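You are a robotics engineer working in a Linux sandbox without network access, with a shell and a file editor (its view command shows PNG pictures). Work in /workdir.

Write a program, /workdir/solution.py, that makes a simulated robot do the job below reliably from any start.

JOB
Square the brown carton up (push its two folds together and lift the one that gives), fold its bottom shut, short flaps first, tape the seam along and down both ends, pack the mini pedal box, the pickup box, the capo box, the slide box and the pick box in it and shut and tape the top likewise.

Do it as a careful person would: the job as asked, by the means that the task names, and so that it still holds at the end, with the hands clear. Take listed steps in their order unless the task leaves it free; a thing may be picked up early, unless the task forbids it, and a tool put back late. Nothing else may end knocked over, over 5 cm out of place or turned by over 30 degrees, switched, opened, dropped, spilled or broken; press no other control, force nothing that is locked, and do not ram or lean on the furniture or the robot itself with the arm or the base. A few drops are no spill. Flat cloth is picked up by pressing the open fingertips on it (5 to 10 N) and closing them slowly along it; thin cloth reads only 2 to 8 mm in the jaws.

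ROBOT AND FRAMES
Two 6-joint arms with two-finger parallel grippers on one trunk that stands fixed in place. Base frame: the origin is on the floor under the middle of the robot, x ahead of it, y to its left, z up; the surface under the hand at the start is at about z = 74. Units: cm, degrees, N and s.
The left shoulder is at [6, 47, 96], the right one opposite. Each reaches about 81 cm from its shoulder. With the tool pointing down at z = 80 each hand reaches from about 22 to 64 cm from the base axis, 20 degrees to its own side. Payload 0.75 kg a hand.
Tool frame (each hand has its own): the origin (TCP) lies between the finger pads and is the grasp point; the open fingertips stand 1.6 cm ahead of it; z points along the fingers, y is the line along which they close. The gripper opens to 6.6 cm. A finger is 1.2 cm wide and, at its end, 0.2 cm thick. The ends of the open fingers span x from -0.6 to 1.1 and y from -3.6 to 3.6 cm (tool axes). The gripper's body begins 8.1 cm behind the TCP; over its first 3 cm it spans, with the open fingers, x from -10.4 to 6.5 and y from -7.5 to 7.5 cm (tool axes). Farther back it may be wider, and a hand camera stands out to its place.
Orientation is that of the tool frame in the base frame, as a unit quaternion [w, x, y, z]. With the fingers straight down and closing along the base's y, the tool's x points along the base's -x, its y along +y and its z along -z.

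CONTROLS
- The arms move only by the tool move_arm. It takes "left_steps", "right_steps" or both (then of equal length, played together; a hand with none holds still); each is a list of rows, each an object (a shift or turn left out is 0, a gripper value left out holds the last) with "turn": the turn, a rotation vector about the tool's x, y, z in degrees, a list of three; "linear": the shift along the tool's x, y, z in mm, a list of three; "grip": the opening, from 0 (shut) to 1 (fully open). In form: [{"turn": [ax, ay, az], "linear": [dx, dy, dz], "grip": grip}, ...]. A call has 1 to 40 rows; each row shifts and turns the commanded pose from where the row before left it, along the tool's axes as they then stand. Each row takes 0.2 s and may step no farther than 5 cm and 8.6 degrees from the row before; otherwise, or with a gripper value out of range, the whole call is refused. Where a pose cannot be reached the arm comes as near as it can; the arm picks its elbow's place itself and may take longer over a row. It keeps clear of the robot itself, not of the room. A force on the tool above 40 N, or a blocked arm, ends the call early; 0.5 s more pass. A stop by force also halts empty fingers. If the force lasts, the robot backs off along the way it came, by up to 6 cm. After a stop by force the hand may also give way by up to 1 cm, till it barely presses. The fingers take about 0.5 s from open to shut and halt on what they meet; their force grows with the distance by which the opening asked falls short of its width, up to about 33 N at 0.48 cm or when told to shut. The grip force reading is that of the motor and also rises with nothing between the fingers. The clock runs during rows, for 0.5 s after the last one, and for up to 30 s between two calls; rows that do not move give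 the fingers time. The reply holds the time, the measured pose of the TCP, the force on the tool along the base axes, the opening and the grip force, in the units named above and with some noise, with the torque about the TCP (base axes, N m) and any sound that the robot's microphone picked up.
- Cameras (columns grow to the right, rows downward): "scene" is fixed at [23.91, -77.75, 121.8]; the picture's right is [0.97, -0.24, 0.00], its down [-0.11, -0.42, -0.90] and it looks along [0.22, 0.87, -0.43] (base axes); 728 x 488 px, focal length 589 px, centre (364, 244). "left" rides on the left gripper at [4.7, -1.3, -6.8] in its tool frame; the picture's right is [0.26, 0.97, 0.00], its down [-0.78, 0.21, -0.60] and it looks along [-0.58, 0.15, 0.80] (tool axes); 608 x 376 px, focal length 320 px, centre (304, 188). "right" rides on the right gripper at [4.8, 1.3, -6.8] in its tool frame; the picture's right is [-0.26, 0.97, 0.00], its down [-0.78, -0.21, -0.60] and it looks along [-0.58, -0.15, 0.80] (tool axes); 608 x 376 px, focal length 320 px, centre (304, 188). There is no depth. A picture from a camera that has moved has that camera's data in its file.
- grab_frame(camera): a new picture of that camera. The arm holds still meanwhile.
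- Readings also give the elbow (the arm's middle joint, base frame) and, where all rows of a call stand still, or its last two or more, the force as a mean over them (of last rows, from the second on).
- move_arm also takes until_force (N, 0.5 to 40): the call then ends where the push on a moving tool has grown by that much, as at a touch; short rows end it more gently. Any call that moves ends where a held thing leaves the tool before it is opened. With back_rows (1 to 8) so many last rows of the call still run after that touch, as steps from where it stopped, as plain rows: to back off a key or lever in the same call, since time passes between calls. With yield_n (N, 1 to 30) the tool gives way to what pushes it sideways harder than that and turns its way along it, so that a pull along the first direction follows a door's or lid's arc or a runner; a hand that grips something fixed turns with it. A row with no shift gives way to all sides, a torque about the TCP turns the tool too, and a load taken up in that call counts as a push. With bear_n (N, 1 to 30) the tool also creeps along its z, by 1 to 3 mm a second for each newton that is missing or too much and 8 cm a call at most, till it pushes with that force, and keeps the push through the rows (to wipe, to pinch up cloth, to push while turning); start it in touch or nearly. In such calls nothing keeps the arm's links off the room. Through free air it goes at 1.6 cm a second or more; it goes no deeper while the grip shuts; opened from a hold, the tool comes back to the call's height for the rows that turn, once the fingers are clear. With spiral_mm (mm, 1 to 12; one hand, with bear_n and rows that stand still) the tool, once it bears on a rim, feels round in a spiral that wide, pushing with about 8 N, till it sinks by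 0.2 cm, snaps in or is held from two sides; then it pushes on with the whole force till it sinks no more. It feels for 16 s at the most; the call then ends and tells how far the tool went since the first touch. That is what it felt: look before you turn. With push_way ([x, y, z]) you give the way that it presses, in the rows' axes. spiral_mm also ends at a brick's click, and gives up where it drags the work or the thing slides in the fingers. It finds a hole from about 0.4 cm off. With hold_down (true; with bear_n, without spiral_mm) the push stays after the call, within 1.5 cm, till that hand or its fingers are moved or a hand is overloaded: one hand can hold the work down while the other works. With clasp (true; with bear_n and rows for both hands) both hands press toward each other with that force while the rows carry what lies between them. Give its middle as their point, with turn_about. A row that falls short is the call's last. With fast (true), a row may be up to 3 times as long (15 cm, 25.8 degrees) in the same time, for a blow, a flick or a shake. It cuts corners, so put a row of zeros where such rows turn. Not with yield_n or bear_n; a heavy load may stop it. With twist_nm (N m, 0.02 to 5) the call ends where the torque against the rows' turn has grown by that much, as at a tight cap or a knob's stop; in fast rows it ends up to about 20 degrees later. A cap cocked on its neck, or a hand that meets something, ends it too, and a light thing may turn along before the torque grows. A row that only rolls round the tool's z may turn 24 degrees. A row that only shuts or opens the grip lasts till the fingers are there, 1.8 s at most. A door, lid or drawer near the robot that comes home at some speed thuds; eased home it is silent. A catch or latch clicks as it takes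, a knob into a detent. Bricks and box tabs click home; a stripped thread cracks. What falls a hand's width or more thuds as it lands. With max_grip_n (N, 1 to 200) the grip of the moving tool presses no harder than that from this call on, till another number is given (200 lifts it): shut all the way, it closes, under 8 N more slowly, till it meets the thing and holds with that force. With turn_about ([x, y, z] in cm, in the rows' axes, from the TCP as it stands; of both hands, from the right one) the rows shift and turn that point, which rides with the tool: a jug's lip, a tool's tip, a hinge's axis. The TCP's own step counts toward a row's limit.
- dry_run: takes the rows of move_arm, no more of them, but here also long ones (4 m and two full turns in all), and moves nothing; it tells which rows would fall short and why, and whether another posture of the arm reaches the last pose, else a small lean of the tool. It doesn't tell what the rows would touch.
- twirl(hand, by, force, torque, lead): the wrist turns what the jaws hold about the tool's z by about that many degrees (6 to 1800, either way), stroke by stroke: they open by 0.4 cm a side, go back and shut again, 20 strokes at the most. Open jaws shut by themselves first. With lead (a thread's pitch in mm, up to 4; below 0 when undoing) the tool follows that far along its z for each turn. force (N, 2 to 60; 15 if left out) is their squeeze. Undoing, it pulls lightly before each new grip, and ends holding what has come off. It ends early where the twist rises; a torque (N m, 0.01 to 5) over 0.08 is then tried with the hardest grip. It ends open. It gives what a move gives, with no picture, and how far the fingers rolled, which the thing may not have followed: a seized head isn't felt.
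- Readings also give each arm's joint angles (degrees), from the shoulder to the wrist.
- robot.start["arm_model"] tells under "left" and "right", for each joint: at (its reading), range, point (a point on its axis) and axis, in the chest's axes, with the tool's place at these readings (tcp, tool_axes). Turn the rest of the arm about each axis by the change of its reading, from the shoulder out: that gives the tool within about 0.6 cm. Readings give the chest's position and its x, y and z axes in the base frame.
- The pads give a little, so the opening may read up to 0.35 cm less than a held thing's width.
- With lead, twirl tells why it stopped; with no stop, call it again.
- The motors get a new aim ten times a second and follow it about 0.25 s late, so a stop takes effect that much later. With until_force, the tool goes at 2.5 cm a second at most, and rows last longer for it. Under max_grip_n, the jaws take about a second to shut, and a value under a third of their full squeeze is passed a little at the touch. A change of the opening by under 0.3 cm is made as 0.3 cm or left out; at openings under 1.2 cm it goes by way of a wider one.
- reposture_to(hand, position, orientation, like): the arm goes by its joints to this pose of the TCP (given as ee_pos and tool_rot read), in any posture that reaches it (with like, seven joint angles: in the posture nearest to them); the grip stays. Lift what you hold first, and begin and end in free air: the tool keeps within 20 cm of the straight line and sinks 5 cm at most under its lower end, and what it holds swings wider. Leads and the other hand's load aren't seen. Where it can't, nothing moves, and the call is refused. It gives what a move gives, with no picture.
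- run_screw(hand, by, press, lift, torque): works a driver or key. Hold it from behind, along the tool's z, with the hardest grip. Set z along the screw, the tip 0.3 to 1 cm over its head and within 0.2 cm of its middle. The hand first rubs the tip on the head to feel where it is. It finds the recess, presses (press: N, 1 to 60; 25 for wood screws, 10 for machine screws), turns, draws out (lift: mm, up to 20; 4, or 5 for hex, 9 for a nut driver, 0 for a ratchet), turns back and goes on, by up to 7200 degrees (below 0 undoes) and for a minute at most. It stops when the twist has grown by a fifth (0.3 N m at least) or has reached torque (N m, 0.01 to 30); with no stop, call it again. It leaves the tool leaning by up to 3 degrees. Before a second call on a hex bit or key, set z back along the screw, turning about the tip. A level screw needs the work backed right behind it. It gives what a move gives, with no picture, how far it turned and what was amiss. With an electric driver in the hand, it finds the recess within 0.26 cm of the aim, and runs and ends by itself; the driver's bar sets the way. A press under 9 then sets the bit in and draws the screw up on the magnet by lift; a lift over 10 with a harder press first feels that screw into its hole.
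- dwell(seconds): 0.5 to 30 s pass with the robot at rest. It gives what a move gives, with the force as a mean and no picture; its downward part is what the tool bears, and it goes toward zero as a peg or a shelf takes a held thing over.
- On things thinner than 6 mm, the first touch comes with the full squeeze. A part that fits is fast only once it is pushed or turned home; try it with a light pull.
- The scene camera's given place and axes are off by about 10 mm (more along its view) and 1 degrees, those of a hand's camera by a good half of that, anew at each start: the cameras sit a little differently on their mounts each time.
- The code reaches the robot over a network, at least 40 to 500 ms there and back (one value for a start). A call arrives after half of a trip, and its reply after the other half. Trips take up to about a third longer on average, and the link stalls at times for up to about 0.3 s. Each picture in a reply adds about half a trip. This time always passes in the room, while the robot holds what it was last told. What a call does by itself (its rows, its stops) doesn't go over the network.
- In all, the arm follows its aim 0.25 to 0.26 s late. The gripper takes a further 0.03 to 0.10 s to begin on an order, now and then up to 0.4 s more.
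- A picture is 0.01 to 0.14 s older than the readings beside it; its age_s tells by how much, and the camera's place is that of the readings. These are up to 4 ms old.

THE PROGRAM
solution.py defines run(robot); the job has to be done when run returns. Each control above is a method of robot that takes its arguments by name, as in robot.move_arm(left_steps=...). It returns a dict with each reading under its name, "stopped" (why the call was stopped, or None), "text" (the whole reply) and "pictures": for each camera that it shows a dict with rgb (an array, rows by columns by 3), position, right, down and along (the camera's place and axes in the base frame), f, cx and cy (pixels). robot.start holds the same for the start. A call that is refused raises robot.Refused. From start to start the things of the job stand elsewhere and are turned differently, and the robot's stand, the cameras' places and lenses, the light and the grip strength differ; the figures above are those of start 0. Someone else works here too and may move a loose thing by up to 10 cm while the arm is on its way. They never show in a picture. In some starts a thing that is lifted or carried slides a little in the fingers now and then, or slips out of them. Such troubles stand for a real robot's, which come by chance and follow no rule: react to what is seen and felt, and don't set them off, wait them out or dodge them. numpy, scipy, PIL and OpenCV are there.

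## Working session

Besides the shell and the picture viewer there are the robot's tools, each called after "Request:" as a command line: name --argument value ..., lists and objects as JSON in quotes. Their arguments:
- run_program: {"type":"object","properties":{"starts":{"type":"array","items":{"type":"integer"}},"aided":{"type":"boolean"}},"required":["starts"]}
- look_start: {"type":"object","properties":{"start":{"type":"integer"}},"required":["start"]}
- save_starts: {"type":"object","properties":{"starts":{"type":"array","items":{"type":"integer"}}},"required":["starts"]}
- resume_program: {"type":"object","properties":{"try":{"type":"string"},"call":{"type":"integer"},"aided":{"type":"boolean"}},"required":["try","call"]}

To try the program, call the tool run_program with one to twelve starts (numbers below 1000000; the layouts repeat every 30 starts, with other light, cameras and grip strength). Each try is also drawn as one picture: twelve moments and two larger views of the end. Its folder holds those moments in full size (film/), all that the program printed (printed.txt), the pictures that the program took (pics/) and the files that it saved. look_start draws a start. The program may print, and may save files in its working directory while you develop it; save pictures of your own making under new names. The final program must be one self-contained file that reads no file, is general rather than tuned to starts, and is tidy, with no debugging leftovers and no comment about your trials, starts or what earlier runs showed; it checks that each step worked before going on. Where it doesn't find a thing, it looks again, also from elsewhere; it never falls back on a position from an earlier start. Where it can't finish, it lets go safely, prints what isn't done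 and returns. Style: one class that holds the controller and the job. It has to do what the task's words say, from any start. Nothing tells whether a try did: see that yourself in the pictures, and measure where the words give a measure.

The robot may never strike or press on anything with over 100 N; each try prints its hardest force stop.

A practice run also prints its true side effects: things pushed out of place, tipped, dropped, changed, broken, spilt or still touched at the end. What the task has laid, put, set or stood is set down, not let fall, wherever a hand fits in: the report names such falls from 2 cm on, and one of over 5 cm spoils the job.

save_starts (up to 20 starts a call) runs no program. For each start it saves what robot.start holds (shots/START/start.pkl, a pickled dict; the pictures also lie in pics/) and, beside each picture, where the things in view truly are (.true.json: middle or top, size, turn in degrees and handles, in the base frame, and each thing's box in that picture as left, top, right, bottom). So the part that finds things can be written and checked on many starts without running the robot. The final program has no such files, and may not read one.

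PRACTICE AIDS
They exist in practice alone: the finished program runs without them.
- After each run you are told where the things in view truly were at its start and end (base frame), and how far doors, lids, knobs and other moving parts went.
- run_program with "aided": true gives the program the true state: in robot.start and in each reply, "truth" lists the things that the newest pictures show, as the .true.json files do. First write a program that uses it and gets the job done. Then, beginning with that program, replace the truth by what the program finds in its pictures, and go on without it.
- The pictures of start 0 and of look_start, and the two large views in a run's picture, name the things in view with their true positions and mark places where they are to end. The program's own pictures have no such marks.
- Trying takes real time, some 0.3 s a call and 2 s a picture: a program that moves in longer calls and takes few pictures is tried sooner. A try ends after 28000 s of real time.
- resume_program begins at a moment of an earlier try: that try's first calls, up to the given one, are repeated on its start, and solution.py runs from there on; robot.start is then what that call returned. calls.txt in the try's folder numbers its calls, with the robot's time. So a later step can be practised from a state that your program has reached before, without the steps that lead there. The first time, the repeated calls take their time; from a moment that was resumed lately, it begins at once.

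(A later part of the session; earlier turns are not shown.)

```bash
cd /workdir; cat src/c_vision.py src/d_control.py
```

```text
# ---------------------------------------------------------------- calibration

# The joint angles (left, right) from which the hand cameras survey the table.
SURVEY = [((-28, -10, 91, -2, 97, -13), (52, 6, 77, 5, 98, 37)),
          ((20, -14, 132, -45, 74, 97), (68, 4, 116, -48, 35, 10)),
          ((-25, -38, 145, -86, 33, -56), (17, 9, 95, 68, 54, 62)),
          ((7, 44, 78, -60, 106, -24), (47, 40, 48, 5, 90, -59)),
          ((-36, 40, 59, -40, 82, 18), (-11, 34, 77, 48, 102, -46)),
          ((-41, 28, 62, -21, 73, -2), (-53, 2, 155, 66, 95, 2)),
          ((-73, 46, 54, 56, 102, 15), (-23, -46, 145, 48, 69, -117)),
          ((-58, 18, 60, -6, 100, -27), (13, -21, 102, -2, 103, -1))]
# How far off a hand's joint readings and its camera's mount may be, and a single picture beyond that.
ERROR_SPREAD = vec(1, 1.5, 1.5, 2.5, 2.5, 2.5, 0.6, 0.6, 0.6, 0.5, 0.5, 0.5)
PICTURE_SPREAD = vec(0.04, 0.04, 0.04, 0.08, 0.08, 0.08)
# Planes, with their extents, that lie about as the table's top and the leaflet's face do.
PLANES = [(shift(15, -70, TABLE + 3), (65, 120)), (shift(55, -65, TABLE - 4) @ turn('y', -53), (45, 90))]
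FINGER_CORNERS = np.array([(x, y, z) for xs, ys, z in [((-0.35, 0.85), (0, 0.2), 1.6), ((-1.7, 1.7), (0, 1.8), -1.5),
                                                       ((-3, 2.6), (0, 2.6), -4.2)] for x in xs for y in ys])


def camera_frame(shot, errors):
    """Where the camera of a picture was, given the errors of its arm's readings and of its mount."""
    return forward(shot.hand, shot.joints + errors[:6]) @ shot.mount @ step_frame(errors[6:])


def project(shot, points, camera=None):
    """The pixels of points in a picture."""
    local = apply(invert(shot.camera if camera is None else camera), points)
    return local[..., :2] / np.maximum(local[..., 2:], 0.5) * shot.focal + shot.centre


def rays(shot, pixels):
    return unit(np.c_[(pixels - shot.centre) / shot.focal, np.ones(len(pixels))]) @ shot.camera[:3, :3].T


def tinted(shot, colour):
    """Where a picture has a colour, given as hue, its spread and the least saturation."""
    hue, saturation, value = np.moveaxis(cv2.cvtColor(shot.rgb, cv2.COLOR_RGB2HSV_FULL), -1, 0)
    return (np.abs(wrap(hue * (360 / 256) - colour[0])) < colour[1]) & (saturation > 255 * colour[2]) & (value > 40)


def finger_mask(shot, border):
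    """Where a picture is not covered by the hand's own fingers."""
    mask = np.ones(shot.rgb.shape[:2], np.uint8)
    for side in (1, -1):
        corners = (FINGER_CORNERS + vec(0, shot.opening / 2, 0)) * vec(1, side, 1)
        pixels = project(shot, corners, invert(shot.tool) @ shot.camera)
        cv2.fillConvexPoly(mask, cv2.convexHull(np.round(pixels).astype(np.int32)), 0)
    return cv2.erode(mask, np.ones((2 * border + 1,) * 2))


def plane_to_picture(shot, plane, scale):
    """The homography from a raster on a frame's x-y plane, `scale` pixels to the cm, into a picture."""
    lens = np.array([[shot.focal, 0, shot.centre[0]], [0, shot.focal, shot.centre[1]], [0, 0, 1]])
    return lens @ (invert(shot.camera) @ plane)[:3, [0, 1, 3]] @ np.diag([1 / scale, 1 / scale, 1])


def features(shot):
    """Pixels and descriptors of a picture's features: as it is, and as if it faced each of the PLANES."""
    grey, free = cv2.cvtColor(shot.rgb, cv2.COLOR_RGB2GRAY), finger_mask(shot, 10)
    free[:4] = free[-4:] = free[:, :4] = free[:, -4:] = 0
    sift, found = cv2.SIFT_create(1200, contrastThreshold=0.012, enable_precise_upscale=True), []
    for plane, size in [(None, None)] + PLANES:
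        if plane is None:
            warp, view, mask = np.eye(3), grey, free
        else:
            warp, size = plane_to_picture(shot, plane, 8), (8 * size[0], 8 * size[1])
            view = cv2.warpPerspective(grey, warp, size, flags=cv2.INTER_CUBIC | cv2.WARP_INVERSE_MAP,
                                       borderMode=cv2.BORDER_REPLICATE)
            mask = cv2.warpPerspective(free, warp, size, flags=cv2.INTER_NEAREST | cv2.WARP_INVERSE_MAP)
        keys = [key for key in sift.detect(view, mask) if key.size < 14 and (warp @ vec(*key.pt, 1))[2] > 0]
        if plane is not None:
            keys = list({key.pt: key for key in keys}.values())
            for key in keys:
                key.angle = 0
        looks = sift.compute(view, keys)[1] if keys else np.ones((0, 128), np.float32)
        pixels = np.array([(*key.pt, 1) for key in keys]).reshape(-1, 3) @ warp.T
        found.append((pixels[:, :2] / pixels[:, 2:], np.sqrt(looks / (looks.sum(1)[:, None] + 1))))
    return found


def matches(shot_a, shot_b, found_a, found_b, tolerance):
    """The features that look alike in two pictures, among those whose rays pass within the tolerance."""
    (pixels_a, looks_a), (pixels_b, looks_b) = found_a, found_b
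    if min(len(pixels_a), len(pixels_b)) < 2:
        return np.zeros((0, 2), int)
    ray_a, ray_b = rays(shot_a, pixels_a), rays(shot_b, pixels_b)
    base = unit(origin(shot_b.camera) - origin(shot_a.camera))
    meet = (np.abs(unit(np.cross(base, ray_a)) @ ray_b.T) < tolerance) & ((ray_a @ base)[:, None] > ray_b @ base - tolerance)
    alike = looks_a @ looks_b.T * meet
    a, b = np.arange(len(alike)), alike.argmax(1)
    mutual, best = alike.argmax(0)[b] == a, alike[a, b]
    alike[a, b] = 0
    return np.c_[a, b][mutual & (best > 0.88) & (1 - best < 0.6 * (1 - alike.max(1)))]


def feature_tracks(shots, found, rough):
    """Sightings of points that three or more pictures show: picture, point and pixel of each."""
    parent = {}

    def root(key):
        while parent.setdefault(key, key) != key:
            key = parent[key]
        return key

    for i, j in itertools.combinations(range(len(shots)), 2):
        pairs = [((i, kind, a), (j, kind, b)) for kind, both in enumerate(zip(found[i], found[j]))
                 for a, b in matches(shots[i], shots[j], *both, 0.15 if rough else 0.008)]
        if rough:
            if len(pairs) < 12:
                continue
            flat = [np.array([(found[k][kind][0][x] - shots[k].centre) / shots[k].focal for k, kind, x in side])
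                    for side in zip(*pairs)]
            _, agree = cv2.findEssentialMat(*flat, np.eye(3), cv2.RANSAC, 0.999, 1 / shots[i].focal, 300)
            pairs = list(itertools.compress(pairs, agree[:, 0])) if agree is not None and agree.sum() >= 12 else []
        for a, b in pairs:
            parent[root(a)] = root(b)
    groups = {}
    for key in list(parent):
        groups.setdefault(root(key), []).append(key)
    tracks = [group for group in groups.values() if len(group) == len({key[0] for key in group}) >= 3]
    if len(tracks) < 30:
        raise Trouble('the pictures have too little in common to calibrate the arms')
    rows = np.array([(i, k, *found[i][kind][0][x]) for k, track in enumerate(tracks) for i, kind, x in track])
    return rows[:, 0].astype(int), rows[:, 1].astype(int), rows[:, 2:]


def totals(index, values, count):
    """The sums of the values that have the same index."""
    columns = [np.bincount(index, column, count) for column in values.reshape(len(index), -1).T]
    return np.stack(columns, -1).reshape((count,) + values.shape[1:])


def known_heights(shots, picture, point, pixels):
    """The height that each point has if it lies on the top of the box whose colour is all about it."""
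    heights, at = np.full(point.max() + 1, np.nan), np.round(pixels).astype(int)
    for kind in BOXES.values():
        shares = np.array([cv2.blur(tinted(shot, kind.colour).astype(np.float32), (13, 13)) for shot in shots])
        share = np.bincount(point, shares[picture, at[:, 1], at[:, 0]]) / np.bincount(point)
        heights[share > 0.4] = TRAY_FLOOR + kind.size[2]
    return heights


def adjust_bundle(shots, errors, picture, point, pixels, blur):
    """Fits both hands' errors and the points to sightings that may at first miss by `blur` pixels.

    Returns the errors, the points that fit well, and how many of those each picture shows.
    """
    count, points_count = len(shots), point.max() + 1
    focal = np.array([shot.focal for shot in shots])[picture, None]
    seen = (pixels - np.array([shot.centre for shot in shots])[picture]) / focal
    cameras = np.array([shot.camera for shot in shots])
    ray = unit(np.einsum('nij,nj->ni', cameras[picture, :3, :3], np.c_[seen, np.ones(len(seen))]))
    across = np.eye(3) - ray[:, :, None] * ray[:, None, :]
    points = np.linalg.solve(totals(point, across, points_count) + 1e-6 * np.eye(3),
                             totals(point, across @ origin(cameras)[picture, :, None], points_count))[..., 0]
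    heights = known_heights(shots, picture, point, pixels)
    prior = np.r_[ERROR_SPREAD, ERROR_SPREAD, np.tile(PICTURE_SPREAD, count)] ** -2.0
    unknowns = np.r_[errors['left'], errors['right'], np.zeros(6 * count)]
    chain = np.c_[np.zeros((6 * count, 24)), np.eye(6 * count)]
    for k in range(24):
        for i, shot in enumerate(shots):
            first = 12 * HANDS.index(shot.hand)
            errors = unknowns[first:first + 12]
            camera = camera_frame(shot, errors)
            cameras[i] = camera @ step_frame(unknowns[24 + 6 * i:30 + 6 * i])
            if k % 6 == 0:
                chain[6 * i:6 * i + 6, first:first + 12] = np.array(
                    [step_between(camera, camera_frame(shot, errors + nudge)) for nudge in np.eye(12) * 0.01]).T / 0.01
        view = invert(cameras)[picture]
        local = apply(view, points[point, None])[:, 0]
        depth = np.maximum(local[:, 2:], 3)
        miss, scale = (local[:, :2] / depth - seen) * focal, max(0.6, blur * 0.7 ** k)
        weight = ((local[:, 2] > 3) / (scale ** 2 + norm(miss) ** 2))[:, None, None]
        slope = np.concatenate([np.eye(2) + np.zeros((len(seen), 1, 1)), -(local[:, :2] / depth)[..., None]], 2)
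        slope *= (focal / depth)[..., None]
        by_point = slope @ view[:, :3, :3]
        by_camera = np.concatenate([-slope, np.radians(np.cross(slope, local[:, None]))], 2)
        point_t, camera_t = (weight * np.swapaxes(by, 1, 2) for by in (by_point, by_camera))
        firm = totals(point, point_t @ by_point, points_count) + 1e-3 * np.eye(3)
        pull = totals(point, point_t @ miss[..., None], points_count)
        above = np.nan_to_num(points[:, 2] - heights, nan=99)
        trust = (np.abs(above) < 0.8) / ((scale / 6) ** 2 + above ** 2)
        firm[:, 2, 2] += trust
        pull[:, 2, 0] += trust * above
        loose = np.linalg.inv(firm)
        mixed = np.zeros((points_count, count, 6, 3))
        mixed[point, picture] = camera_t @ by_point
        mixed = mixed.reshape(points_count, -1, 3)
        passed = mixed @ loose
        stiffness = -np.tensordot(passed, mixed, ((0, 2), (0, 2)))
        for i, own in enumerate(totals(picture, camera_t @ by_camera, count)):
            stiffness[6 * i:6 * i + 6, 6 * i:6 * i + 6] += own
        force = totals(picture, camera_t @ miss[..., None], count).ravel() - (passed @ pull).sum(0)[:, 0]
        change = -np.linalg.solve(chain.T @ stiffness @ chain + np.diag(prior), chain.T @ force + prior * unknowns)
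        unknowns += change
        points -= (loose @ (pull + ((chain @ change) @ mixed)[..., None]))[..., 0]
    fits = (norm(miss) < 1.2) & (local[:, 2] > 3)
    sharp = (np.bincount(point, fits) >= 3) & (np.trace(loose, axis1=1, axis2=2) < 0.3 ** 2)
    errors = dict(zip(HANDS, unknowns[:24].reshape(2, 12)))
    return errors, points[sharp], np.bincount(picture, fits & sharp[point], count)


# The balls of a hand that may touch the work, and the clearance beyond which more is of no use.
TIP_BALLS, AMPLE = 16, 2.0
SHORTLIST = 16


def Move(pose, choices, course, opening, cost=0.0):
    """What a hand is to do: pose(*choices, *course) gives a path of tool frames for each choice."""
    return SimpleNamespace(pose=pose, choices=choices, course=course, opening=opening, cost=cost)


def worth(room):
    """What so much clearance or slack is worth to the planner."""
    return np.minimum(room, AMPLE) + 10 * np.clip(room - 0.5, -0.5, 0)


class CartonPacker:
    """The controller of the two arms, and the job."""

    def __init__(self, robot):
        self.robot = robot
        self.reading = robot.start
        self.errors = {hand: np.zeros(12) for hand in HANDS}
        self.mount = {hand: invert(read_tool(hand, robot.start)) @ read_camera(robot.start['pictures'][hand])
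                      for hand in HANDS}
        self.command = {hand: read_tool(hand, robot.start) for hand in HANDS}
        self.aim = {hand: self.joints(hand) for hand in HANDS}
        self.drive = {hand: np.zeros(6) for hand in HANDS}
        self.opening = {hand: OPEN for hand in HANDS}
        self.load = {hand: None for hand in HANDS}
        self.carton = self.gun = self.tray = self.leaflet = self.table = None
        self.boxes, self.packed = {}, []

    # ------------------------------------------------------------ the controller

    def joints(self, hand):
        """The true joint angles, from the last reading."""
        coarse, fine = read_joints(hand, self.reading), inverse(hand, read_tool(hand, self.reading))
        return (fine if np.abs(fine - coarse).max() < 0.3 else coarse) + self.errors[hand][:6]

    def tool(self, hand):
        return forward(hand, self.joints(hand))

    def aimed(self, hand):
        return forward(hand, self.aim[hand])

    def width(self, hand):
        return self.reading[hand + '_grip_width']

    def command_for(self, hand, q, drive):
        """The frame to command so that the soft joints come to rest at q."""
        return forward(hand, q - self.errors[hand][:6] + lag(q, drive))

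    def rows(self, hand, track):
        """Rows of move_arm along a track of joint angles, each with the state that it leads to."""
        command, q, drive = self.command[hand], self.aim[hand], self.drive[hand]
        for goal in track:
            drive, q = np.clip(drive + (goal - q) / 0.15, -1, 1), goal
            step = step_between(command, self.command_for(hand, q, drive))
            step[:3] *= min(1, 4.95 / (norm(step[:3]) + 1e-9))
            step[3:] *= min(1, 8.5 / (norm(step[3:]) + 1e-9))
            command = command @ step_frame(step)
            yield {'linear': (step[:3] * 10).tolist(), 'turn': step[3:].tolist()}, (command, q, drive)

    def play(self, tracks, openings=None, rest=0, free=False, **feel):
        """Runs joint tracks of equal length, and then `rest` rows that stand still.

        After a move through free air the commanded frames are reckoned anew from the readings.
        """
        openings = dict(openings or {})
        count = max([len(track) for track in tracks.values()], default=0)
        tracks = {hand: list(tracks.get(hand, [self.aim[hand]] * count)) for hand in {*tracks, *openings}}
        for hand, track in tracks.items():
            track += [track[-1] if track else self.aim[hand]] * rest
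        self.opening.update(openings)
        done, count = 0, count + rest
        while done < count:
            steps = {hand: list(self.rows(hand, track[done:done + 40])) for hand, track in tracks.items()}
            for hand, opening in openings.items():
                steps[hand][0][0]['grip'] = min(1.0, opening / OPEN)
            openings = {}
            self.reading = self.robot.move_arm(**{hand + '_steps': [row for row, _ in steps[hand]] for hand in steps}, **feel)
            stop, played = self.reading['stopped'], min(40, count - done)
            row = re.search(r'row (\d+)', stop or '')
            played = max(1, min(played, int(row.group(1)))) if row else played
            for hand in steps:
                self.command[hand], self.aim[hand], self.drive[hand] = steps[hand][played - 1][1]
            done += played
            if stop:
                self.command = {hand: read_tool(hand, self.reading) for hand in HANDS}
                if 'left the tool' in stop and all(self.load[hand] is None or self.width(hand) > 0.15 for hand in HANDS):
                    count += 1
                    for track in tracks.values():
                        track.append(track[-1])
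                    continue
            elif 'out of reach' in self.reading['text']:
                stop = 'a hand fell short of its aim'
                self.command.update({hand: read_tool(hand, self.reading) for hand in tracks})
            if stop:
                for hand in HANDS:
                    self.aim[hand], self.drive[hand] = self.joints(hand), np.zeros(6)
                raise Trouble(stop)
        if free:
            for hand in tracks:
                self.command[hand] = self.command_for(hand, self.joints(hand), self.drive[hand])

    def follow(self, paths, step=1.2, swing=6.0, **options):
        """Takes the tools together through their waypoints, at most `step` cm and `swing` degrees a row."""
        paths = {hand: join(self.aimed(hand), path) for hand, path in paths.items()}
        stations, shares = np.linspace(0, 1, max(len(path) for path in paths.values())), []
        for start, end in zip(stations, stations[1:]):
            legs = [step_between(part_way(path, start), part_way(path, end)) for path in paths.values()]
            count = int(max(max(norm(leg[:3]) / step, norm(leg[3:]) / swing) for leg in legs) + 0.999) or 1
            shares += list(np.linspace(start, end, count + 1)[1:])
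        frames = {hand: [part_way(path, share) for share in shares] for hand, path in paths.items()}
        for hand in paths:
            if slack(hand, np.array(frames[hand])) < -0.15:
                raise Trouble(f'the {hand} arm cannot follow its path')
        self.play({hand: inverse(hand, np.array(frames[hand])) for hand in paths}, **options)

    def grip(self, **openings):
        self.play({}, openings, rest=3)

    def wait(self, seconds):
        self.reading = self.robot.dwell(seconds=seconds)

    def picture(self, hand):
        """A new picture of a hand's camera, with the frames of the tool and the camera."""
        picture = self.robot.grab_frame(camera=hand)['pictures'][hand]
        coarse, fine = read_joints(hand, self.reading), inverse(hand, read_camera(picture) @ invert(self.mount[hand]))
        shot = SimpleNamespace(hand=hand, rgb=picture['rgb'], focal=picture['f'], mount=self.mount[hand],
                               centre=vec(picture['cx'], picture['cy']) - 0.5, opening=self.width(hand),
                               joints=fine if np.abs(fine - coarse).max() < 1 else coarse)
        self.place_shot(shot)
        return shot

    def place_shot(self, shot):
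        shot.tool = forward(shot.hand, shot.joints + self.errors[shot.hand][:6])
        shot.camera = camera_frame(shot, self.errors[shot.hand])

    # ------------------------------------------------------------ the planner

    def solids(self):
        """What stands about, by name."""
        solids = {'table': [block(shift(60, 0, TABLE - 10), 200, 300, 20)], 'platform': PLATFORM}
        for name, frame, solid in (('gun', self.gun, GUN_HEAD), ('handle', self.gun, GUN_HANDLE),
                                   ('tray', self.tray, TRAY), ('leaflet', self.leaflet, LEAFLET)):
            if frame is not None:
                solids[name] = moved(frame, solid)
        if self.carton is not None:
            solids['carton'] = carton_solid(self.carton)
        solids.update({name: [block(frame, *BOXES[name].size)] for name, frame in self.boxes.items()})
        return solids

    def around(self, *skip):
        return [part for name, solid in self.solids().items() if name not in skip for part in solid]

    def balls(self, hand, opening=None):
        """The balls of a hand, with those of what it holds."""
        balls, load = hand_balls(hand, self.opening[hand] if opening is None else opening), self.load[hand]
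        return balls if load is None else np.vstack([balls, np.c_[load, np.full(len(load), 0.3)]])

    @staticmethod
    def clearance(hand, q, balls, solids):
        """How far an arm keeps from the solids, and from those that only its fingertips may touch."""
        centres, radii = arm_balls(hand, q, balls)
        low, high = centres.reshape(-1, 3).min(0), centres.reshape(-1, 3).max(0)
        nearest = np.full(q.shape[:-1], 9.0)
        for solid, first in zip(solids, (0, TIP_BALLS)):
            near = [(frame, half) for frame, half in solid
                    if norm(origin(frame) - np.clip(origin(frame), low, high)).min() < norm(half) + 8]
            nearest = np.minimum(nearest, (distance(centres[..., first:, :], near) - radii[first:]).min(-1))
        return nearest

    @staticmethod
    def apart(q, balls):
        """How far the two arms keep from each other, less the room that the robot insists on."""
        (a, radii_a), (b, radii_b) = (arm_balls(hand, q[hand], balls[hand]) for hand in HANDS)
        squares = (a * a).sum(-1)[..., None] + (b * b).sum(-1)[..., None, :] - 2 * a @ np.swapaxes(b, -1, -2)
        return (np.sqrt(np.maximum(squares, 0)) - radii_a[:, None] - radii_b).min((-1, -2)) - 2

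    def judge(self, hand, paths, opening, cost, mind_other, touch=(), skip=(), **instead):
        """The best candidate paths: for each its score, the least clearance or slack that it leaves, and its index.

        The fingertips may touch the solids named in `touch`, those in `skip` do not count, and
        further arguments replace solids by name. Hopeless candidates are not looked at closely.
        """
        solids = {name: solid for name, solid in {**self.solids(), **instead}.items() if name not in skip}
        groups = [[part for name in solids if (name in touch) == touched for part in solids[name]]
                  for touched in (False, True)]
        balls, other = self.balls(hand, opening), OTHER[hand]
        cost, rooms = np.ravel(cost) + np.zeros(len(paths)), slack(hand, paths)
        best = []
        for batch in np.array_split(np.argsort(cost - worth(rooms)), len(paths) * paths.shape[1] // 400 + 1):
            if not len(batch) or len(best) == SHORTLIST and worth(rooms[batch[0]]) - cost[batch[0]] < max(best[-1][0], -25):
                break
            q = inverse(hand, paths[batch])
            room = self.clearance(hand, q, balls, groups)
            if mind_other:
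                room = np.minimum(room, self.apart({hand: q, other: self.aim[other]}, {hand: balls, other: self.balls(other)}))
            room = np.minimum(room.min(-1), rooms[batch])
            best = sorted(best + list(zip(worth(room) - cost[batch], room, batch)), reverse=True)[:SHORTLIST]
        return best

    def weigh(self, moves, mind_other=True, **options):
        """The best choice for the move of one hand, or for those of both together, and the room that it leaves."""
        paths = {hand: move.pose(*move.choices, *move.course) for hand, move in moves.items()}
        ranked = [self.judge(hand, paths[hand], move.opening, move.cost, mind_other and len(moves) == 1, **options)
                  for hand, move in moves.items()]
        balls = {hand: self.balls(hand, move.opening) for hand, move in moves.items()}
        best = SimpleNamespace(score=-np.inf)
        for entries in itertools.product(*ranked):
            scores, rooms, indices = zip(*entries)
            if sum(scores) > best.score:
                q = {hand: inverse(hand, paths[hand][i]) for hand, i in zip(moves, indices)}
                gap = self.apart(q, balls).min() if len(moves) == 2 else AMPLE
                score = sum(scores) + worth(gap + 1) - AMPLE + min(worth(gap), 0)
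                if score > best.score:
                    best = SimpleNamespace(score=score, room=min(*rooms, gap), poses={
                        hand: partial(move.pose, *[column[i] for column in move.choices])
                        for (hand, move), i in zip(moves.items(), indices)})
        return best

    def plan(self, purpose, *variants, **options):
        """For each hand, the function from points of its course to frames, in the best of the variants."""
        best = max((self.weigh(moves, **options) for moves in variants), key=lambda found: found.score)
        if best.room < 0.1:
            raise Trouble(f'there is no room to {purpose}')
        return best.poses

    @staticmethod
    def joint_track(hand, stations, step=3.6, swing=7.5):
        """Joint angles from station to station, so close that each makes a row."""
        track = []
        for start, goal in zip(stations, stations[1:]):
            tools = forward(hand, start + (goal - start) * np.linspace(0, 1, 9)[:, None])
            change = invert(tools[:-1]) @ tools[1:]
            turned = np.degrees(np.arccos(np.clip(np.trace(change, axis1=1, axis2=2) / 2 - 1, -1, 1)))
            count = int(max(8 * norm(origin(change)).max() / step, 8 * turned.max() / swing,
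                            np.abs(goal - start).max() / 9)) + 1
            track += list(start + (goal - start) * np.arange(1, count + 1)[:, None] / count)
        return np.array(track)

    def route(self, hand, goal, balls, other_q):
        """A clear track to a goal, by way of raised poses where need be, or None."""
        start, solids, other, legs = self.aim[hand], [self.around()], OTHER[hand], {}

        def room(q):
            return np.minimum(self.clearance(hand, q, balls, solids),
                              self.apart({hand: q, other: other_q}, {hand: balls, other: self.balls(other)}))

        def stations(q):
            up, back, inward = grid((0, 7, 15, 26), (0, 8), (0, 12))
            home = unit((SHOULDER[hand] + vec(20, 0, 0) - origin(forward(hand, q))) * vec(1, 1, 0))
            tools = shift(inward * home[0], inward * home[1], up) @ forward(hand, q) @ shift(0, 0, -back)
            return [q] + list(inverse(hand, tools[1:][slack(hand, tools[1:]) > 0])[:, 0])

        def clear(a, b):
            key = (*a, *b)
            if key not in legs:
                track = self.joint_track(hand, [a, b], 2.0, 5.0)
                places = origin(forward(hand, track))
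                need = np.minimum.reduce([np.full(len(track), 2.5)] + [
                    level + norm(places - place) / 6 for level, place in ends])
                legs[key] = (room(track) >= need).all()
            return legs[key]

        ends = [(room(q) - 0.4, origin(forward(hand, q))) for q in (start, goal)]
        ways = [[start, a, b, goal] for a in stations(start) for b in stations(goal)]
        ways += [[start, a, REST[hand], b, goal] for _, a, b, _ in ways]
        for way in sorted(ways, key=lambda way: norm(np.diff(way, axis=0) * vec(2, 2, 1.5, 1, 1, 0.7)).sum()):
            way = [start] + [b for a, b in zip(way, way[1:]) if b is not a]
            if all(clear(a, b) for a, b in zip(way, way[1:])):
                return self.joint_track(hand, way)
        return None

    def travel(self, goals, openings=None, rest=0):
        """Takes the hands through free air to frames or to joint angles, together where they can."""
        goals = {hand: goal if goal.ndim == 1 else inverse(hand, goal) for hand, goal in goals.items()}
        balls = {hand: self.balls(hand, max(self.opening[hand], (openings or {}).get(hand, 0))) for hand in HANDS}
        for order in itertools.permutations(goals):
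            where, tracks = dict(self.aim), {}
            for hand in order:
                tracks[hand] = self.route(hand, goals[hand], balls[hand], where[OTHER[hand]])
                if tracks[hand] is None:
                    break
                where[hand] = goals[hand]
            else:
                count = max(len(track) for track in tracks.values())
                even = {hand: track[np.minimum(np.arange(count), len(track) - 1)] for hand, track in tracks.items()}
                gaps = self.apart({**self.aim, **even}, balls)
                if len(tracks) == 1 or gaps.min() > min(3, gaps[-1] - 0.2):
                    return self.play(even, openings, rest, free=True)
                for hand in order:
                    self.play({hand: tracks[hand]}, openings if hand == order[0] else None, rest, free=True)
                return None
        raise Trouble('there is no clear way for the ' + ' and '.join(goals) + ' hand')
```

```bash
cd /workdir; cat src/e_look.py src/f_square.py
```

```text
    # ------------------------------------------------------------ looking

    def calibrate(self):
        """Surveys the table, and finds the errors of the arms' readings from what the pictures have in common."""
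        shots = []
        for pair in SURVEY:
            self.travel({hand: vec(*q) for hand, q in zip(HANDS, pair)}, rest=1)
            shots += [self.picture(hand) for hand in HANDS]
        found = [features(shot) for shot in shots]
        for rough, blur in ((True, 20), (False, 2)):
            errors, points, counts = adjust_bundle(shots, self.errors, *feature_tracks(shots, found, rough), blur)
            for hand in HANDS:
                self.aim[hand] = self.aim[hand] + (errors[hand] - self.errors[hand])[:6]
            self.errors = errors
            for shot in shots:
                self.place_shot(shot)
        self.see_table(shots, points)

    def look_at(self, place, hands=HANDS, span=40, slants=(25, 40)):
        """Pictures of a place, from poses near to where the hands are."""
        moves = {}
        for hand in hands:
            def pose(bearing, slant, roll, reach, mount=self.mount[hand]):
                camera = shift(*place) @ lean(bearing, slant) @ turn('z', roll) @ turn('x', -7) @ shift(0, 0, -reach)
                return camera @ invert(mount)

            choices = grid(range(0, 360, 20), slants, range(0, 360, 30), (span, 1.2 * span))
            way = norm(inverse(hand, pose(*choices)) - self.aim[hand])
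            moves[hand] = Move(pose, choices, (), OPEN, way / 200 + choices[3] / span)
        poses = self.plan('look', moves)
        self.travel({hand: poses[hand]()[0] for hand in hands},
                    {hand: OPEN for hand in hands if self.load[hand] is None}, rest=1)
        return [self.picture(hand) for hand in hands]

    def look_at_carton(self):
        self.see_carton(self.look_at(origin(self.carton.frame)))

    def look_at_gun(self):
        self.see_gun(self.look_at(origin(self.gun), ('right',), span=32, slants=(10, 25)))

    def look_at_held_gun(self):
        """Shows the gun to the left camera, to find how it sits in the fingers."""
        def show(x, y, bearing, pitch):
            return stand(x, y, 112, bearing) @ turn('y', pitch) @ turn('x', 90) @ invert(self.gun_in_hand)

        choices = grid((34, 42), (-22, -32), (-60, -40, -20), (70, 90))
        show = self.plan('show the tape gun', {'right': Move(show, choices, (), 2.2)})['right']
        self.travel({'right': show()[0]}, rest=1)
        middle = origin(self.tool('right') @ self.gun_in_hand @ shift(5))
        self.see_held_gun(self.look_at(middle, ('left',), span=34, slants=(55, 70)))

    # ------------------------------------------------------------ squaring the carton up

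    @staticmethod
    def stop_pose(ground, bearing, slant, roll, gap=0, up=0):
        """The left hand with its shut fingertips on the table, as a stop for the left fold."""
        tips = lean(bearing, slant) @ turn('z', roll)
        corners = apply(tips, TIP_CORNERS)
        return ground @ shift(-HALF_LENGTH - gap - corners[..., 0].max(-1), 0, up - corners[..., 2].min(-1)) @ tips @ TIPS

    def squaring_place(self):
        """Where the flat carton is to lie, so that the left hand finds room between it and the boxes."""
        yaw = np.clip(yaw_of(ground_of(self.carton)), -94, -84)

        def stop(x, y, bearing, roll, gap):
            return self.stop_pose(stand(x, y, TABLE, yaw), bearing, 42, roll, gap)

        x, y, bearing, _ = choices = grid(range(27, 44, 2), np.arange(-31, -7, 1.5), (-14, 0, 14), (-90, 90))
        room = self.room_for(stand(x, y, TABLE, yaw), outline([block(shift(8, 0, 1), 38, 26, 0)]), 'carton', 'gun', 'handle')
        cost = np.hypot(x - 38, y + 11) / 20 + (bearing / 35) ** 2 + np.maximum(2 - room[:, None], 0)
        move = Move(stop, choices, (vec(1.5),), 0, cost)
        found = self.plan('square the carton up', {'left': move}, skip=('carton', 'table'), mind_other=False)['left']
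        return stand(found.args[0][0], found.args[1][0], TABLE, yaw)

    def make_room(self):
        """Drags the gun aside if it is in the way of the flat carton, or of the right hand at its fold."""
        goal, flat = self.squaring_place(), carton_solid(lying_carton(np.eye(4), 2))
        swept = moved(glide(ground_of(self.carton), goal, ramp(0.2, 1)), flat) + moved(goal, [block(shift(29, 0, 3), 8, 8, 6)])
        guns = shift(0, -np.arange(0, 25.0))[:, None] @ self.gun
        room = distance(apply(guns, outline(GUN_HEAD + GUN_HANDLE)), swept).min((1, 2))
        away = np.argmax(np.minimum(room, 2.5) - np.arange(len(room)) / 1000)
        if away > 1:
            self.drag_gun(guns[away, 0])

    def slide_carton(self, goal, at=10, loops=2, radius=2):
        """Presses two fingertips on the flat carton and draws it over the table."""
        start = ground_of(self.carton)

        def press(bearing, slant, roll, share, up):
            swirl = shift(radius * sin(360 * loops * share), radius * (cos(360 * loops * share) - 1) / 2)
            tips = glide(start, goal, share) @ swirl @ shift(at, 0, 1.2 + 0.6 * sin(slant) + up)
            return tips @ lean(bearing, slant) @ turn('z', roll) @ TIPS

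        _, slant, _ = choices = grid(range(0, 360, 30), (0, 7), (0, 180))
        move = Move(press, choices, (vec(0, 0, 0.5, 1, 1), vec(6, 0, 0, 0, 6)), OPEN, slant / 40)
        (hand, press), = self.plan('slide the carton', *[{hand: move} for hand in HANDS], skip=('carton',), touch=('table',)).items()
        self.park(OTHER[hand])
        self.begin({hand: press}, OPEN, 0, 6)
        self.follow({hand: press(0, vec(1, 0.2))})
        self.follow({hand: press(ramp(0, 1, count=32), 0.2)}, rest=1, bear_n=8)
        self.note('slid')
        self.follow({hand: press(1, 6)}, step=2.5, free=True)
        self.carton = lying_carton(goal, 2)

    def place_flat_carton(self):
        for _ in range(3):
            goal = self.squaring_place()
            off = step_between(ground_of(self.carton), goal)
            if norm(off[:2]) < 2.2 and abs(off[5]) < 4:
                break
            self.slide_carton(goal)
            self.look_at_carton()

    def plan_squaring(self, ground, first):
        """The left hand as a stop, and the right one with the edge of its outer finger at the right fold."""
        opening = 5.5

        def lifter(aside, roll, shear, gap=0, up=0):
            edge = shift(HALF_LENGTH + 2 * HALF_WIDTH * cos(shear) + gap, aside, CARD + 2 * HALF_WIDTH * sin(shear) + up)
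            return ground @ edge @ lean(180, 16) @ shift(-opening / 2) @ turn('z', roll) @ TIPS

        bearing, slant, roll = stops = grid(range(-21, 36, 7), (40, 44), np.r_[-114:-65:6, 66:115:6])
        corners = apply(lean(bearing, slant) @ turn('z', roll), TIP_CORNERS)[:, 0]
        lead = corners[np.arange(len(corners)), corners[..., 0].argmax(-1), 2] - corners[..., 2].min(-1)
        lifters, shears = grid((-1, 0, 1), (-90, 90)), vec(first, first, 50, 82, 82, 105, 135)
        course = vec(1.5, 1, -0.6, 0, 3, 12, 14), vec(6, 0, 0, 0, 6, 12, 16)
        moves = {'left': Move(partial(self.stop_pose, ground), stops, course, 0,
                              np.abs(bearing) / 40 - slant / 20 + 8 * np.abs(lead - 0.45)[:, None]),
                 'right': Move(lifter, lifters, (shears, np.r_[1, [0] * 6], np.r_[6, [0] * 6]), opening, np.abs(lifters[0]) / 4)}
        poses = self.plan('square the carton up', moves, touch=('table', 'carton'), carton=carton_solid(lying_carton(ground, shears)))
        self.travel({'left': poses['left'](1.5, 6)[0], 'right': poses['right'](first, 1.5, 6)[0]}, {'left': 0, 'right': opening})
        return poses['left'], poses['right']

    def open_folds(self, ground, stop, lifter, level):
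        """Pushes the two folds together and lifts the right one, and tells whether the carton gave.

        It gives only to the very edges of the fingertips, set level with its creases; so the right
        hand first feels for the table.
        """
        def edge(hand, pose, *place):
            return origin(invert(ground) @ self.tool(hand) @ invert(pose[0]) @ ground @ shift(*place))

        def fold():
            return edge('right', lifter(0), HALF_LENGTH + 2 * HALF_WIDTH, 0, CARD)

        def span():
            return norm(fold() - edge('left', stop(0, 0), -HALF_LENGTH, 0, CARD))

        flat = CARD + 2 * HALF_WIDTH * sin(2)
        self.follow({'left': stop(vec(1.5, 1.1), vec(1.8, 0.8)), 'right': lifter(2, vec(1.5, 1.1), vec(1, 0))}, rest=1, free=True)
        self.follow({'left': stop(0.7, -0.4), 'right': lifter(2, 1.1, -flat - 0.4)}, step=0.3, rest=1)
        up = level = level + np.clip(fold()[2], -0.3, 0.3)
        for left, right, above in ((0.7, vec(1.1, 1, 0.7), vec(0.6, 0.2, 0)), (0.1, 0.2, 0)):
            self.follow({'left': stop(left, -0.4), 'right': lifter(2, right, up + above)}, step=0.25, rest=1)
            up -= fold()[2] - flat - level
        self.follow({'left': stop(-0.6, -0.4), 'right': lifter(2, -0.6, up)}, step=0.3, rest=1)
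        shut, shears = span(), ramp(2, 29, count=8)
        self.note('squeezed', level, up, shut, self.reading['right_finger_force'])
        # Till it gives, the carton tilts as a whole, and its fold swings wider than an opening wall would.
        gaps = np.sqrt(38 ** 2 - (2 * HALF_WIDTH * sin(shears)) ** 2) - 2 * HALF_LENGTH - 2 * HALF_WIDTH * cos(shears) - 0.6
        self.follow({'right': lifter(shears, gaps, up)}, step=0.8, rest=1)
        for gap in gaps[-1] - np.arange(0.5, 3.1, 0.5):
            self.follow({'right': lifter(29, gap, up)}, step=0.3, rest=1)
            push = self.reading['right_finger_force']
            self.note('squeezed', gap, span(), push)
            if span() < shut - 0.65 - push / 30:
                return True
            if push > 10:
                break
        self.follow({'right': lifter(shears[::-1], np.r_[gaps[:0:-1], 1], up)}, step=1.5)
        self.follow({'left': stop(vec(1, 1), vec(0.3, 6)), 'right': lifter(2, vec(1, 1), vec(1, 6))}, step=2.5, free=True)
        return False

    def raise_walls(self, level):
        """Opens the carton, and carries its right fold so far over that the walls stay upright."""
        ground, first = ground_of(self.carton), self.carton.shear
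        stop, lifter = self.plan_squaring(ground, first)
        if first >= 12:
            self.follow({'left': stop(vec(1.5, 1, -0.3), vec(1.5, -0.3, -0.3)), 'right': lifter(first, vec(1.5, 1, -0.3), -0.6)})
        elif self.open_folds(ground, stop, lifter, level):
            first = 33
        else:
            return
        self.follow({'left': stop(-0.2, -0.3), 'right': lifter(ramp(first, 80, count=14), 0, -0.4)})
        self.follow({'right': lifter(80, 0, -0.4)}, rest=10, bear_n=8, hold_down=True)
        self.note('upright', self.reading['right_finger_force'])
        self.follow({'left': stop(vec(1, 3, 12, 14), vec(0.5, 6, 12, 16))}, step=2.5, free=True)
        self.note('left gone')
        self.follow({'right': lifter(ramp(80, 137, count=12), 0, -0.4)}, bear_n=8, hold_down=True)
        self.note('over')
        self.wait(10)
        self.follow({'right': lifter(ramp(137, 84, count=12), 0, -0.4)}, step=1.5, bear_n=6)
        self.note('back')
        self.follow({'right': lifter(84, vec(0.8, 2, 3), vec(0.5, 2, 8))}, step=2, free=True)
        self.carton = lying_carton(ground, 82)

    def square_up(self):
        for level in (-0.05, -0.25, 0.1, -0.05, -0.25, 0.1):
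            if self.carton.shear < 12:
                self.place_flat_carton()
            self.raise_walls(level)
            self.look_at_carton()
            if self.carton.shear > 72:
                return
        raise Trouble('the carton does not stay square')
```

```bash
cd /workdir; cat src/g_carton.py src/y_steps.py
```

```text
    # ------------------------------------------------------------ standing it up and closing it

    def room_for(self, frames, points, *skip):
        """How far a thing, given by points in its frame, keeps from the rest along each of its paths."""
        return distance(apply(frames, points), self.around('table', *skip)).min((-1, -2))

    def footing(self, frames, flaps=0):
        """How well the carton stands along each of these paths, with its upper flaps at an angle."""
        shape = new_carton(np.eye(4), upper=[flaps] * 4, lower=[90 * (frames[0, 0, 2, 3] < ON_FLAPS - 4)] * 4)
        corners = apply(frames, outline([block(np.eye(4), 23, 17, 0)], 30))
        return np.minimum(self.room_for(frames, outline(carton_solid(shape), 6), 'carton', *self.packed) - 1,
                          corners[..., 0].min((1, 2)) - self.table[0] + 3)

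    @staticmethod
    def handiness(frames):
        """How well the left hand reaches the flaps of the carton at each of these places."""
        return (73.5 - norm((origin(frames) - SHOULDER['left'])[:, -1, :2])) / 2

    def taping_room(self, frames):
        """The room for the right arm and the gun along the seam of the carton at each of these places."""
        gun_in_hand = invert(gun_grip(GUN_DROOP))
        tools, head = seam_tools(frames[:, -1:], gun_in_hand, *SEAM), outline(moved(gun_in_hand, GUN_HEAD), 6)
        return np.minimum.reduce([slack('right', tools), distance(apply(tools, head), PLATFORM).min((1, 2)) + 1.5,
                                  self.room_for(tools, head, 'carton', 'platform', 'gun', 'handle', *self.packed)])

    def best_place(self, paths, wish, margins, cost=0.0):
        """Which of the carton's paths best keeps the margins and ends near the wished x, y and yaw, and its least margin."""
        x, y, yaw = paths[:, -1, 0, 3], paths[:, -1, 1, 3], yaw_of(paths[:, -1])
        cost, best = np.ravel(cost) + np.hypot(x - wish[0], (y - wish[1]) / 1.5) + np.abs(yaw - wish[2]) / 5, (-np.inf,)
        for batch in np.array_split(np.argsort(cost), 30):
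            if 15 - cost[batch[0]] > best[0]:
                room = np.minimum.reduce([margin(paths[batch]) for margin in (self.footing, *margins)])
                best = max(best, *zip(10 * np.minimum(room, 1.5) - cost[batch], batch, room))
        return best[1:]

    def choose_place(self, height, wish, *margins):
        x, y, yaw = grid(np.arange(28, 46.0), np.arange(-28, -5, 1.5), range(-70, -24, 5))
        places = stand(x, y, height, yaw)
        best, room = self.best_place(places, wish, margins)
        return places[best, 0], room

    def folding_place(self, height):
        """Where the flaps are folded shut; if there is room, also where they are taped."""
        place, room = self.choose_place(height, TAPING, self.taping_room, self.handiness)
        return place if room > 0.8 else self.choose_place(height, (34, -14, -50), self.handiness)[0]

    def opening_place(self):
        return self.choose_place(ON_BOTTOM, (37, -17, -60), partial(self.footing, flaps=-65), self.handiness)[0]

    def stand_up(self, goal):
        """Takes the lying carton by its uppermost near flap, and stands it on its other end."""
        start, carton = self.carton.frame, self.carton
        heading, points = yaw_of(start), outline(carton_solid(changed(carton, frame=np.eye(4))))

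        def carried(half_turns, lift, share):
            tilt, moving = 90 * np.clip(1.1 - share / 0.6, 0, 1), np.clip((share - 0.1) / 0.8, 0, 1)
            height = (goal[2, 3] - TABLE) * cos(tilt) + (start[2, 3] - TABLE) * sin(tilt)
            x, y = (start[k, 3] + (goal[k, 3] - start[k, 3]) * moving for k in (0, 1))
            yaw = heading + (yaw_of(goal) + 180 * half_turns - heading) * np.clip((share - 0.2) / 0.7, 0, 1)
            return stand(x, y, TABLE + height + lift * np.minimum(1, 10 * np.minimum(share, 1 - share)), yaw) @ turn('x', tilt)

        def pinch(half_turns, lift, along, skew, pitch, roll, share, back=0):
            flap = flap_frame(changed(carton, frame=carried(half_turns, lift, share)), 2, -pitch * np.clip(1 - 4 * share, 0, 1))
            return flap @ shift(along, 0, FLAP - 2.3) @ turn('y', 180 + skew) @ turn('z', roll) @ shift(0, 0, -back)

        choices = grid((-1, 0, 1), (3, 10), (-5, 0, 5), range(-50, 51, 20), (0, 7, 14), (0, 180))
        half_turns, lift, along, skew, pitch, _ = choices
        shares = np.linspace(0, 1, 11)
        tight = np.clip(1.5 - self.room_for(carried(half_turns, lift, shares[1:-1]), points, 'carton'), 0, 9)[:, None]
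        cost = 2 * tight + lift / 30 + np.abs(along) / 8 + np.abs(skew) / 100 + pitch / 14 + np.abs(half_turns) / 5
        move = Move(pinch, choices, (np.r_[0, shares, 1], np.r_[7, 0 * shares, 7]), 4, cost)
        self.park('left')
        pinch = self.plan('stand the carton up', {'right': move}, skip=('carton',))['right']
        self.travel({'right': pinch(0, 7)[0]}, {'right': 4})
        self.follow({'right': pinch(0)}, rest=1)
        self.grip(right=0)
        self.note('pinch', self.width('right'))
        if not 0.1 < self.width('right') < 0.9:
            raise Trouble('the flap is not between the fingers')
        self.follow({'right': pinch(np.linspace(0, 1, 41))}, step=1.8, rest=2)
        self.note('stood', self.width('right'))
        self.grip(right=4)
        self.follow({'right': pinch(1, 8)}, step=2, free=True)
        self.carton = changed(carton, frame=goal)

    def park(self, *hands):
        self.travel({hand: REST[hand] for hand in hands})

    def both(self, poses, *course):
        return {hand: pose(*course) for hand, pose in poses.items()}

    def begin(self, poses, opening, *course):
        """Takes the hands through free air to a point of their course."""
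        self.travel({hand: pose(*course)[0] for hand, pose in poses.items()}, dict.fromkeys(poses, opening))

    def clasp_carton(self, purpose, way, place, choices, force):
        """Clasps the carton's ends between the fingertips of both hands, and takes it along a way.

        The way gives the carton's frames for shares of it. The choices are each hand's tilt at the start
        and at the end of the way, and its roll.
        """
        opening, shares = 5.8, np.linspace(0, 1, 13)

        def clasp(end, first, last, roll, share, gap=0, up=0):
            tilt = first + (last - first) * share
            tips = shift(0, *place) @ turn('z', end) @ shift(HALF_LENGTH + CARD + 0.6 * sin(tilt) + gap)
            return shift(0, 0, up) @ way(share) @ tips @ lean(180, 90 - tilt) @ turn('z', roll * cos(end)) @ TIPS

        def squeezed(share):
            tools = self.both(poses, share)
            return {hand: pressing(hand, tools[hand], tools[hand] @ invert(TIPS), push * way(share)[..., :3, 0])
                    for hand, push in zip(HANDS, (force, -force))}

        course = np.r_[0, shares, 1], np.r_[2.5, 0 * shares, 2.5], np.r_[5, 0 * shares, 5]
        poses = self.plan(purpose, {hand: Move(partial(clasp, end), choices, course, opening, (choices[0] + choices[1]) / 100)
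                                    for hand, end in zip(HANDS, (180, 0))}, skip=('carton', *self.packed))
        self.begin(poses, opening, 0, 2.5, 5)
        self.follow(self.both(poses, 0, vec(2.5, 0.5)), step=1.5)
        self.follow(squeezed(vec(0)), step=0.5, rest=1)
        self.note('clasped')
        self.follow(squeezed(np.linspace(0, 0.5, 16)), step=1.5)
        self.note('half')
        self.follow(squeezed(np.linspace(0.5, 1, 16)), step=1.5, rest=1)
        self.note('carried')
        self.follow(self.both(poses, 1, vec(0.5, 2.5, 2.5), vec(0, 0, 5)), free=True)

    def shunt_carton(self, wish, *margins):
        """Slides the standing carton toward a wished place, unless it keeps the margins where it is.

        Slanting fingertips slip sideways on card; so it goes lengthwise, turns on the spot and goes lengthwise again.
        """
        start = self.carton.frame
        if min(margin(start[None, None])[0] for margin in margins) > 0.7:
            return

        def way(first, turned, second, share):
            a, b, c = (np.clip(3 * share - k, 0, 1) for k in range(3))
            return start @ shift(first * a) @ turn('z', turned * b) @ shift(second * c)

        first, _, second = choices = grid(range(-10, 11, 2), range(-72, 73, 4), range(-10, 11, 2))
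        best, _ = self.best_place(way(*choices, vec(1, 1.5, 2, 3) / 3), wish, margins, (np.abs(first) + np.abs(second)) / 6)
        way, tilts = partial(way, *[column[best, 0] for column in choices]), (25, 35, 45, 55, 62)
        self.clasp_carton('move the carton', way, (0, -1.5 if start[2, 3] > ON_FLAPS - 4 else 1.5), grid(tilts, tilts, (0, 180)), 6)
        self.place_carton(changed(self.carton, frame=way(1.0)))

    def tip_over(self):
        """Lays the carton on its far wall. Only fingertips that meet the card squarely hold it."""
        start = self.carton.frame
        ground = stand(38, start[1, 3], TABLE, yaw_of(start))
        goal = changed(lying_carton(ground, 90), lower=[90] * 4)

        def way(share):
            tilt = np.interp(share, (0.1, 0.9), (0, 90))
            height = (ON_FLAPS - TABLE) * cos(tilt) + (HALF_WIDTH + CARD) * sin(tilt) + np.interp(share, (0, 0.1, 0.9, 1), (0, 2, 2, 0))
            return glide(start @ shift(0, 0, TABLE - start[2, 3]), ground, tilt / 90) @ shift(0, 0, height) @ turn('x', -tilt)

        self.clasp_carton('tip the carton over', way, (-4, 0), grid((0, 3), (0, 3), range(-60, 1, 15)), 10)
        self.carton = goal

    def flap_tip(self, k, angle, reach, out, up, side=1, along=0):
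        """A level frame where fingertips meet an upper flap's outer (side 1) or inner face, with x toward that face.

        Where the flap leans toward the fingers, they meet its edge with their tapered sides.
        """
        carton = changed(self.carton, shear=90)
        tip = origin(flap_frame(carton, k, angle) @ shift(along * (1 - k // 2 * 2), -0.4 * side, reach))
        early = (FLAP - reach) * np.maximum((0.5 - 0.2 * side) * cos(angle) - side * sin(angle), 0)
        return stand(tip[..., 0], tip[..., 1], tip[..., 2] + up, yaw_of(wall_frame(carton, k)) + 90 * side) @ shift(-early - out)

    def with_flaps(self, walls, angles):
        """The carton with two of its upper flaps at an angle, or going through several."""
        return changed(self.carton, upper=[angles if k in walls else a for k, a in enumerate(self.carton.upper)])

    def fold_short_flaps(self):
        """Pushes both short flaps in together, and so far down that they come to rest about level."""
        first = min(self.carton.upper[1::2])

        def push(k, tilt, slant, more, roll, angle, out=0, up=0):
            tip = self.flap_tip(k, angle, np.interp(angle, (60, 120, 150), (6, 4.5, 3.3)), out, up)
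            return tip @ turn('x', tilt) @ lean(0, slant + more * np.interp(angle, (90, 135), (1, 0))) @ turn('z', roll) @ TIPS

        tilt, slant, more, roll = choices = grid((-18, -9, 0, 9, 18), (3, 8, 13, 17, 22), (0, 18), (-90, 0, 90, 180))
        # Leaning farther, the finger's tapered side would meet the crease.
        cost = 9 * (slant > np.select([roll == 0, roll == 180], [22, 17], 13)) + np.abs(tilt) / 40 + slant / 60
        course = vec(first, first, first, 50, 95, 142), vec(2.5, 2.5, 0, 0, 0, 0), vec(6, 0, 0, 0, 0, 0)
        moves = {hand: Move(partial(push, k), choices, course, 0, cost) for hand, k in zip(HANDS, (3, 1))}
        poses = self.plan('fold the short flaps', moves, touch=('carton',), skip=self.packed,
                          carton=carton_solid(self.with_flaps((1, 3), course[0])))
        self.begin(poses, 0, first, 2.5, 6)
        self.follow(self.both(poses, first, vec(2.5, 0)), step=1.5)
        self.follow(self.both(poses, ramp(first, 165, count=20)), step=1)
        self.wait(10)
        self.note('shorts')
        self.follow(self.both(poses, ramp(165, 60, count=7)), step=1.5)
        self.follow(self.both(poses, 60, 2, 6), step=2.5, free=True)
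        self.carton = changed(self.with_flaps((1, 3), 85), shear=90)

    def bend_flaps(self, walls, pushed, rest):
        """Pushes two facing flaps in or out together, and holds them till their creases have set."""
        side = np.sign(pushed)
        first = side * min(side * self.carton.upper[k] for k in walls)

        def push(k, along, bearing, slant, roll, angle, out=0, up=0):
            return self.flap_tip(k, angle, 6.4, out, up, side, along) @ lean(bearing, slant) @ turn('z', roll) @ TIPS

        bearing, slant, roll = choices = grid(range(-140, 141, 20), (12, 22, 32, 44, 54), (-90, 0, 90, 180))
        course = vec(first, first, first, 45 * side, 90 * side), vec(1.2, 1.2, 0, 0, 0), vec(5, 0, 0, 0, 0)
        cost = np.abs(bearing) / 300 + np.maximum(-slant * cos(bearing) - 8, 0) / 10 + (roll % 180) / 300
        variants = [{hand: Move(partial(push, k, along), choices, course, 0, cost - along / 40) for hand, k in zip(HANDS, walls)}
                    for along in ((0,) if 1 in walls else (0, -4, -7.5))]
        poses = self.plan('bend the flaps', *variants, touch=('carton',), carton=carton_solid(self.with_flaps(walls, course[0])))
        self.begin(poses, 0, first, 1.2, 5)
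        self.follow(self.both(poses, first, vec(1.2, 0)), step=1.5)
        self.follow(self.both(poses, ramp(first, 35 * side, count=8)), step=0.8, rest=12 * (side > 0))
        self.note('half')
        self.follow(self.both(poses, ramp(35 * side, pushed, count=8)), step=1)
        self.wait(10)
        self.note('bent')
        self.follow(self.both(poses, ramp(pushed, 35 * side)), step=1.5)
        self.follow(self.both(poses, 35 * side, 1, 5), step=2.5, free=True)
        self.carton = self.with_flaps(walls, rest)

    # ------------------------------------------------------------ the job

    def gun_aside(self):
        return shift(0, min(0, -60 - self.gun_home[1, 3])) @ self.gun_home

    def steps(self):
        look, left = self.look_at_carton, lambda: self.see_carton(self.look_at(origin(self.carton.frame), ('left',)))
        seal = lambda n: [('short' + n, self.fold_short_flaps), ('look', look), ('long' + n, lambda: self.bend_flaps((2, 0), 106, 53)), ('look', look),
                          ('drag' + n, lambda: self.shunt_carton(TAPING, self.taping_room))]
        tape = lambda n: [('lookgun', self.look_at_gun), ('gun' + n, self.lift_gun), ('inhand' + n, self.look_at_held_gun), ('look', left),
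                          ('tape' + n, self.tape_seam), ('down' + n, lambda: self.lay_gun_down(self.gun_home if n else self.gun_aside())), ('look', look)]
        return ([('calibrate', self.calibrate), ('room', self.make_room), ('place', self.place_flat_carton), ('square', self.square_up),
                 ('stand', lambda: self.stand_up(self.folding_place(ON_FLAPS))), ('look', look)] + seal('') + tape('') + [
                    ('flip', lambda: self.shunt_carton((36, -15, -90), lambda paths: 3 - np.abs(yaw_of(paths[:, -1]) + 90) / 4)), ('look', look),
                    ('tip', self.tip_over), ('look', look), ('stand2', lambda: self.stand_up(self.opening_place())), ('look', look),
                    ('outshort', lambda: self.bend_flaps((3, 1), -105, -48)), ('look', look),
                    ('outlong', lambda: self.bend_flaps((2, 0), -105, -48)), ('look', look),
                    ('tow', lambda: self.tow_carton(self.packing_place())), ('look', look)]
                + [(name.split()[-2], partial(self.pack, name)) for name in BOXES]
                + [('look', look), ('tow2', lambda: self.tow_carton(self.folding_place(ON_BOTTOM))), ('look', look)] + seal('2') + tape('2'))
```

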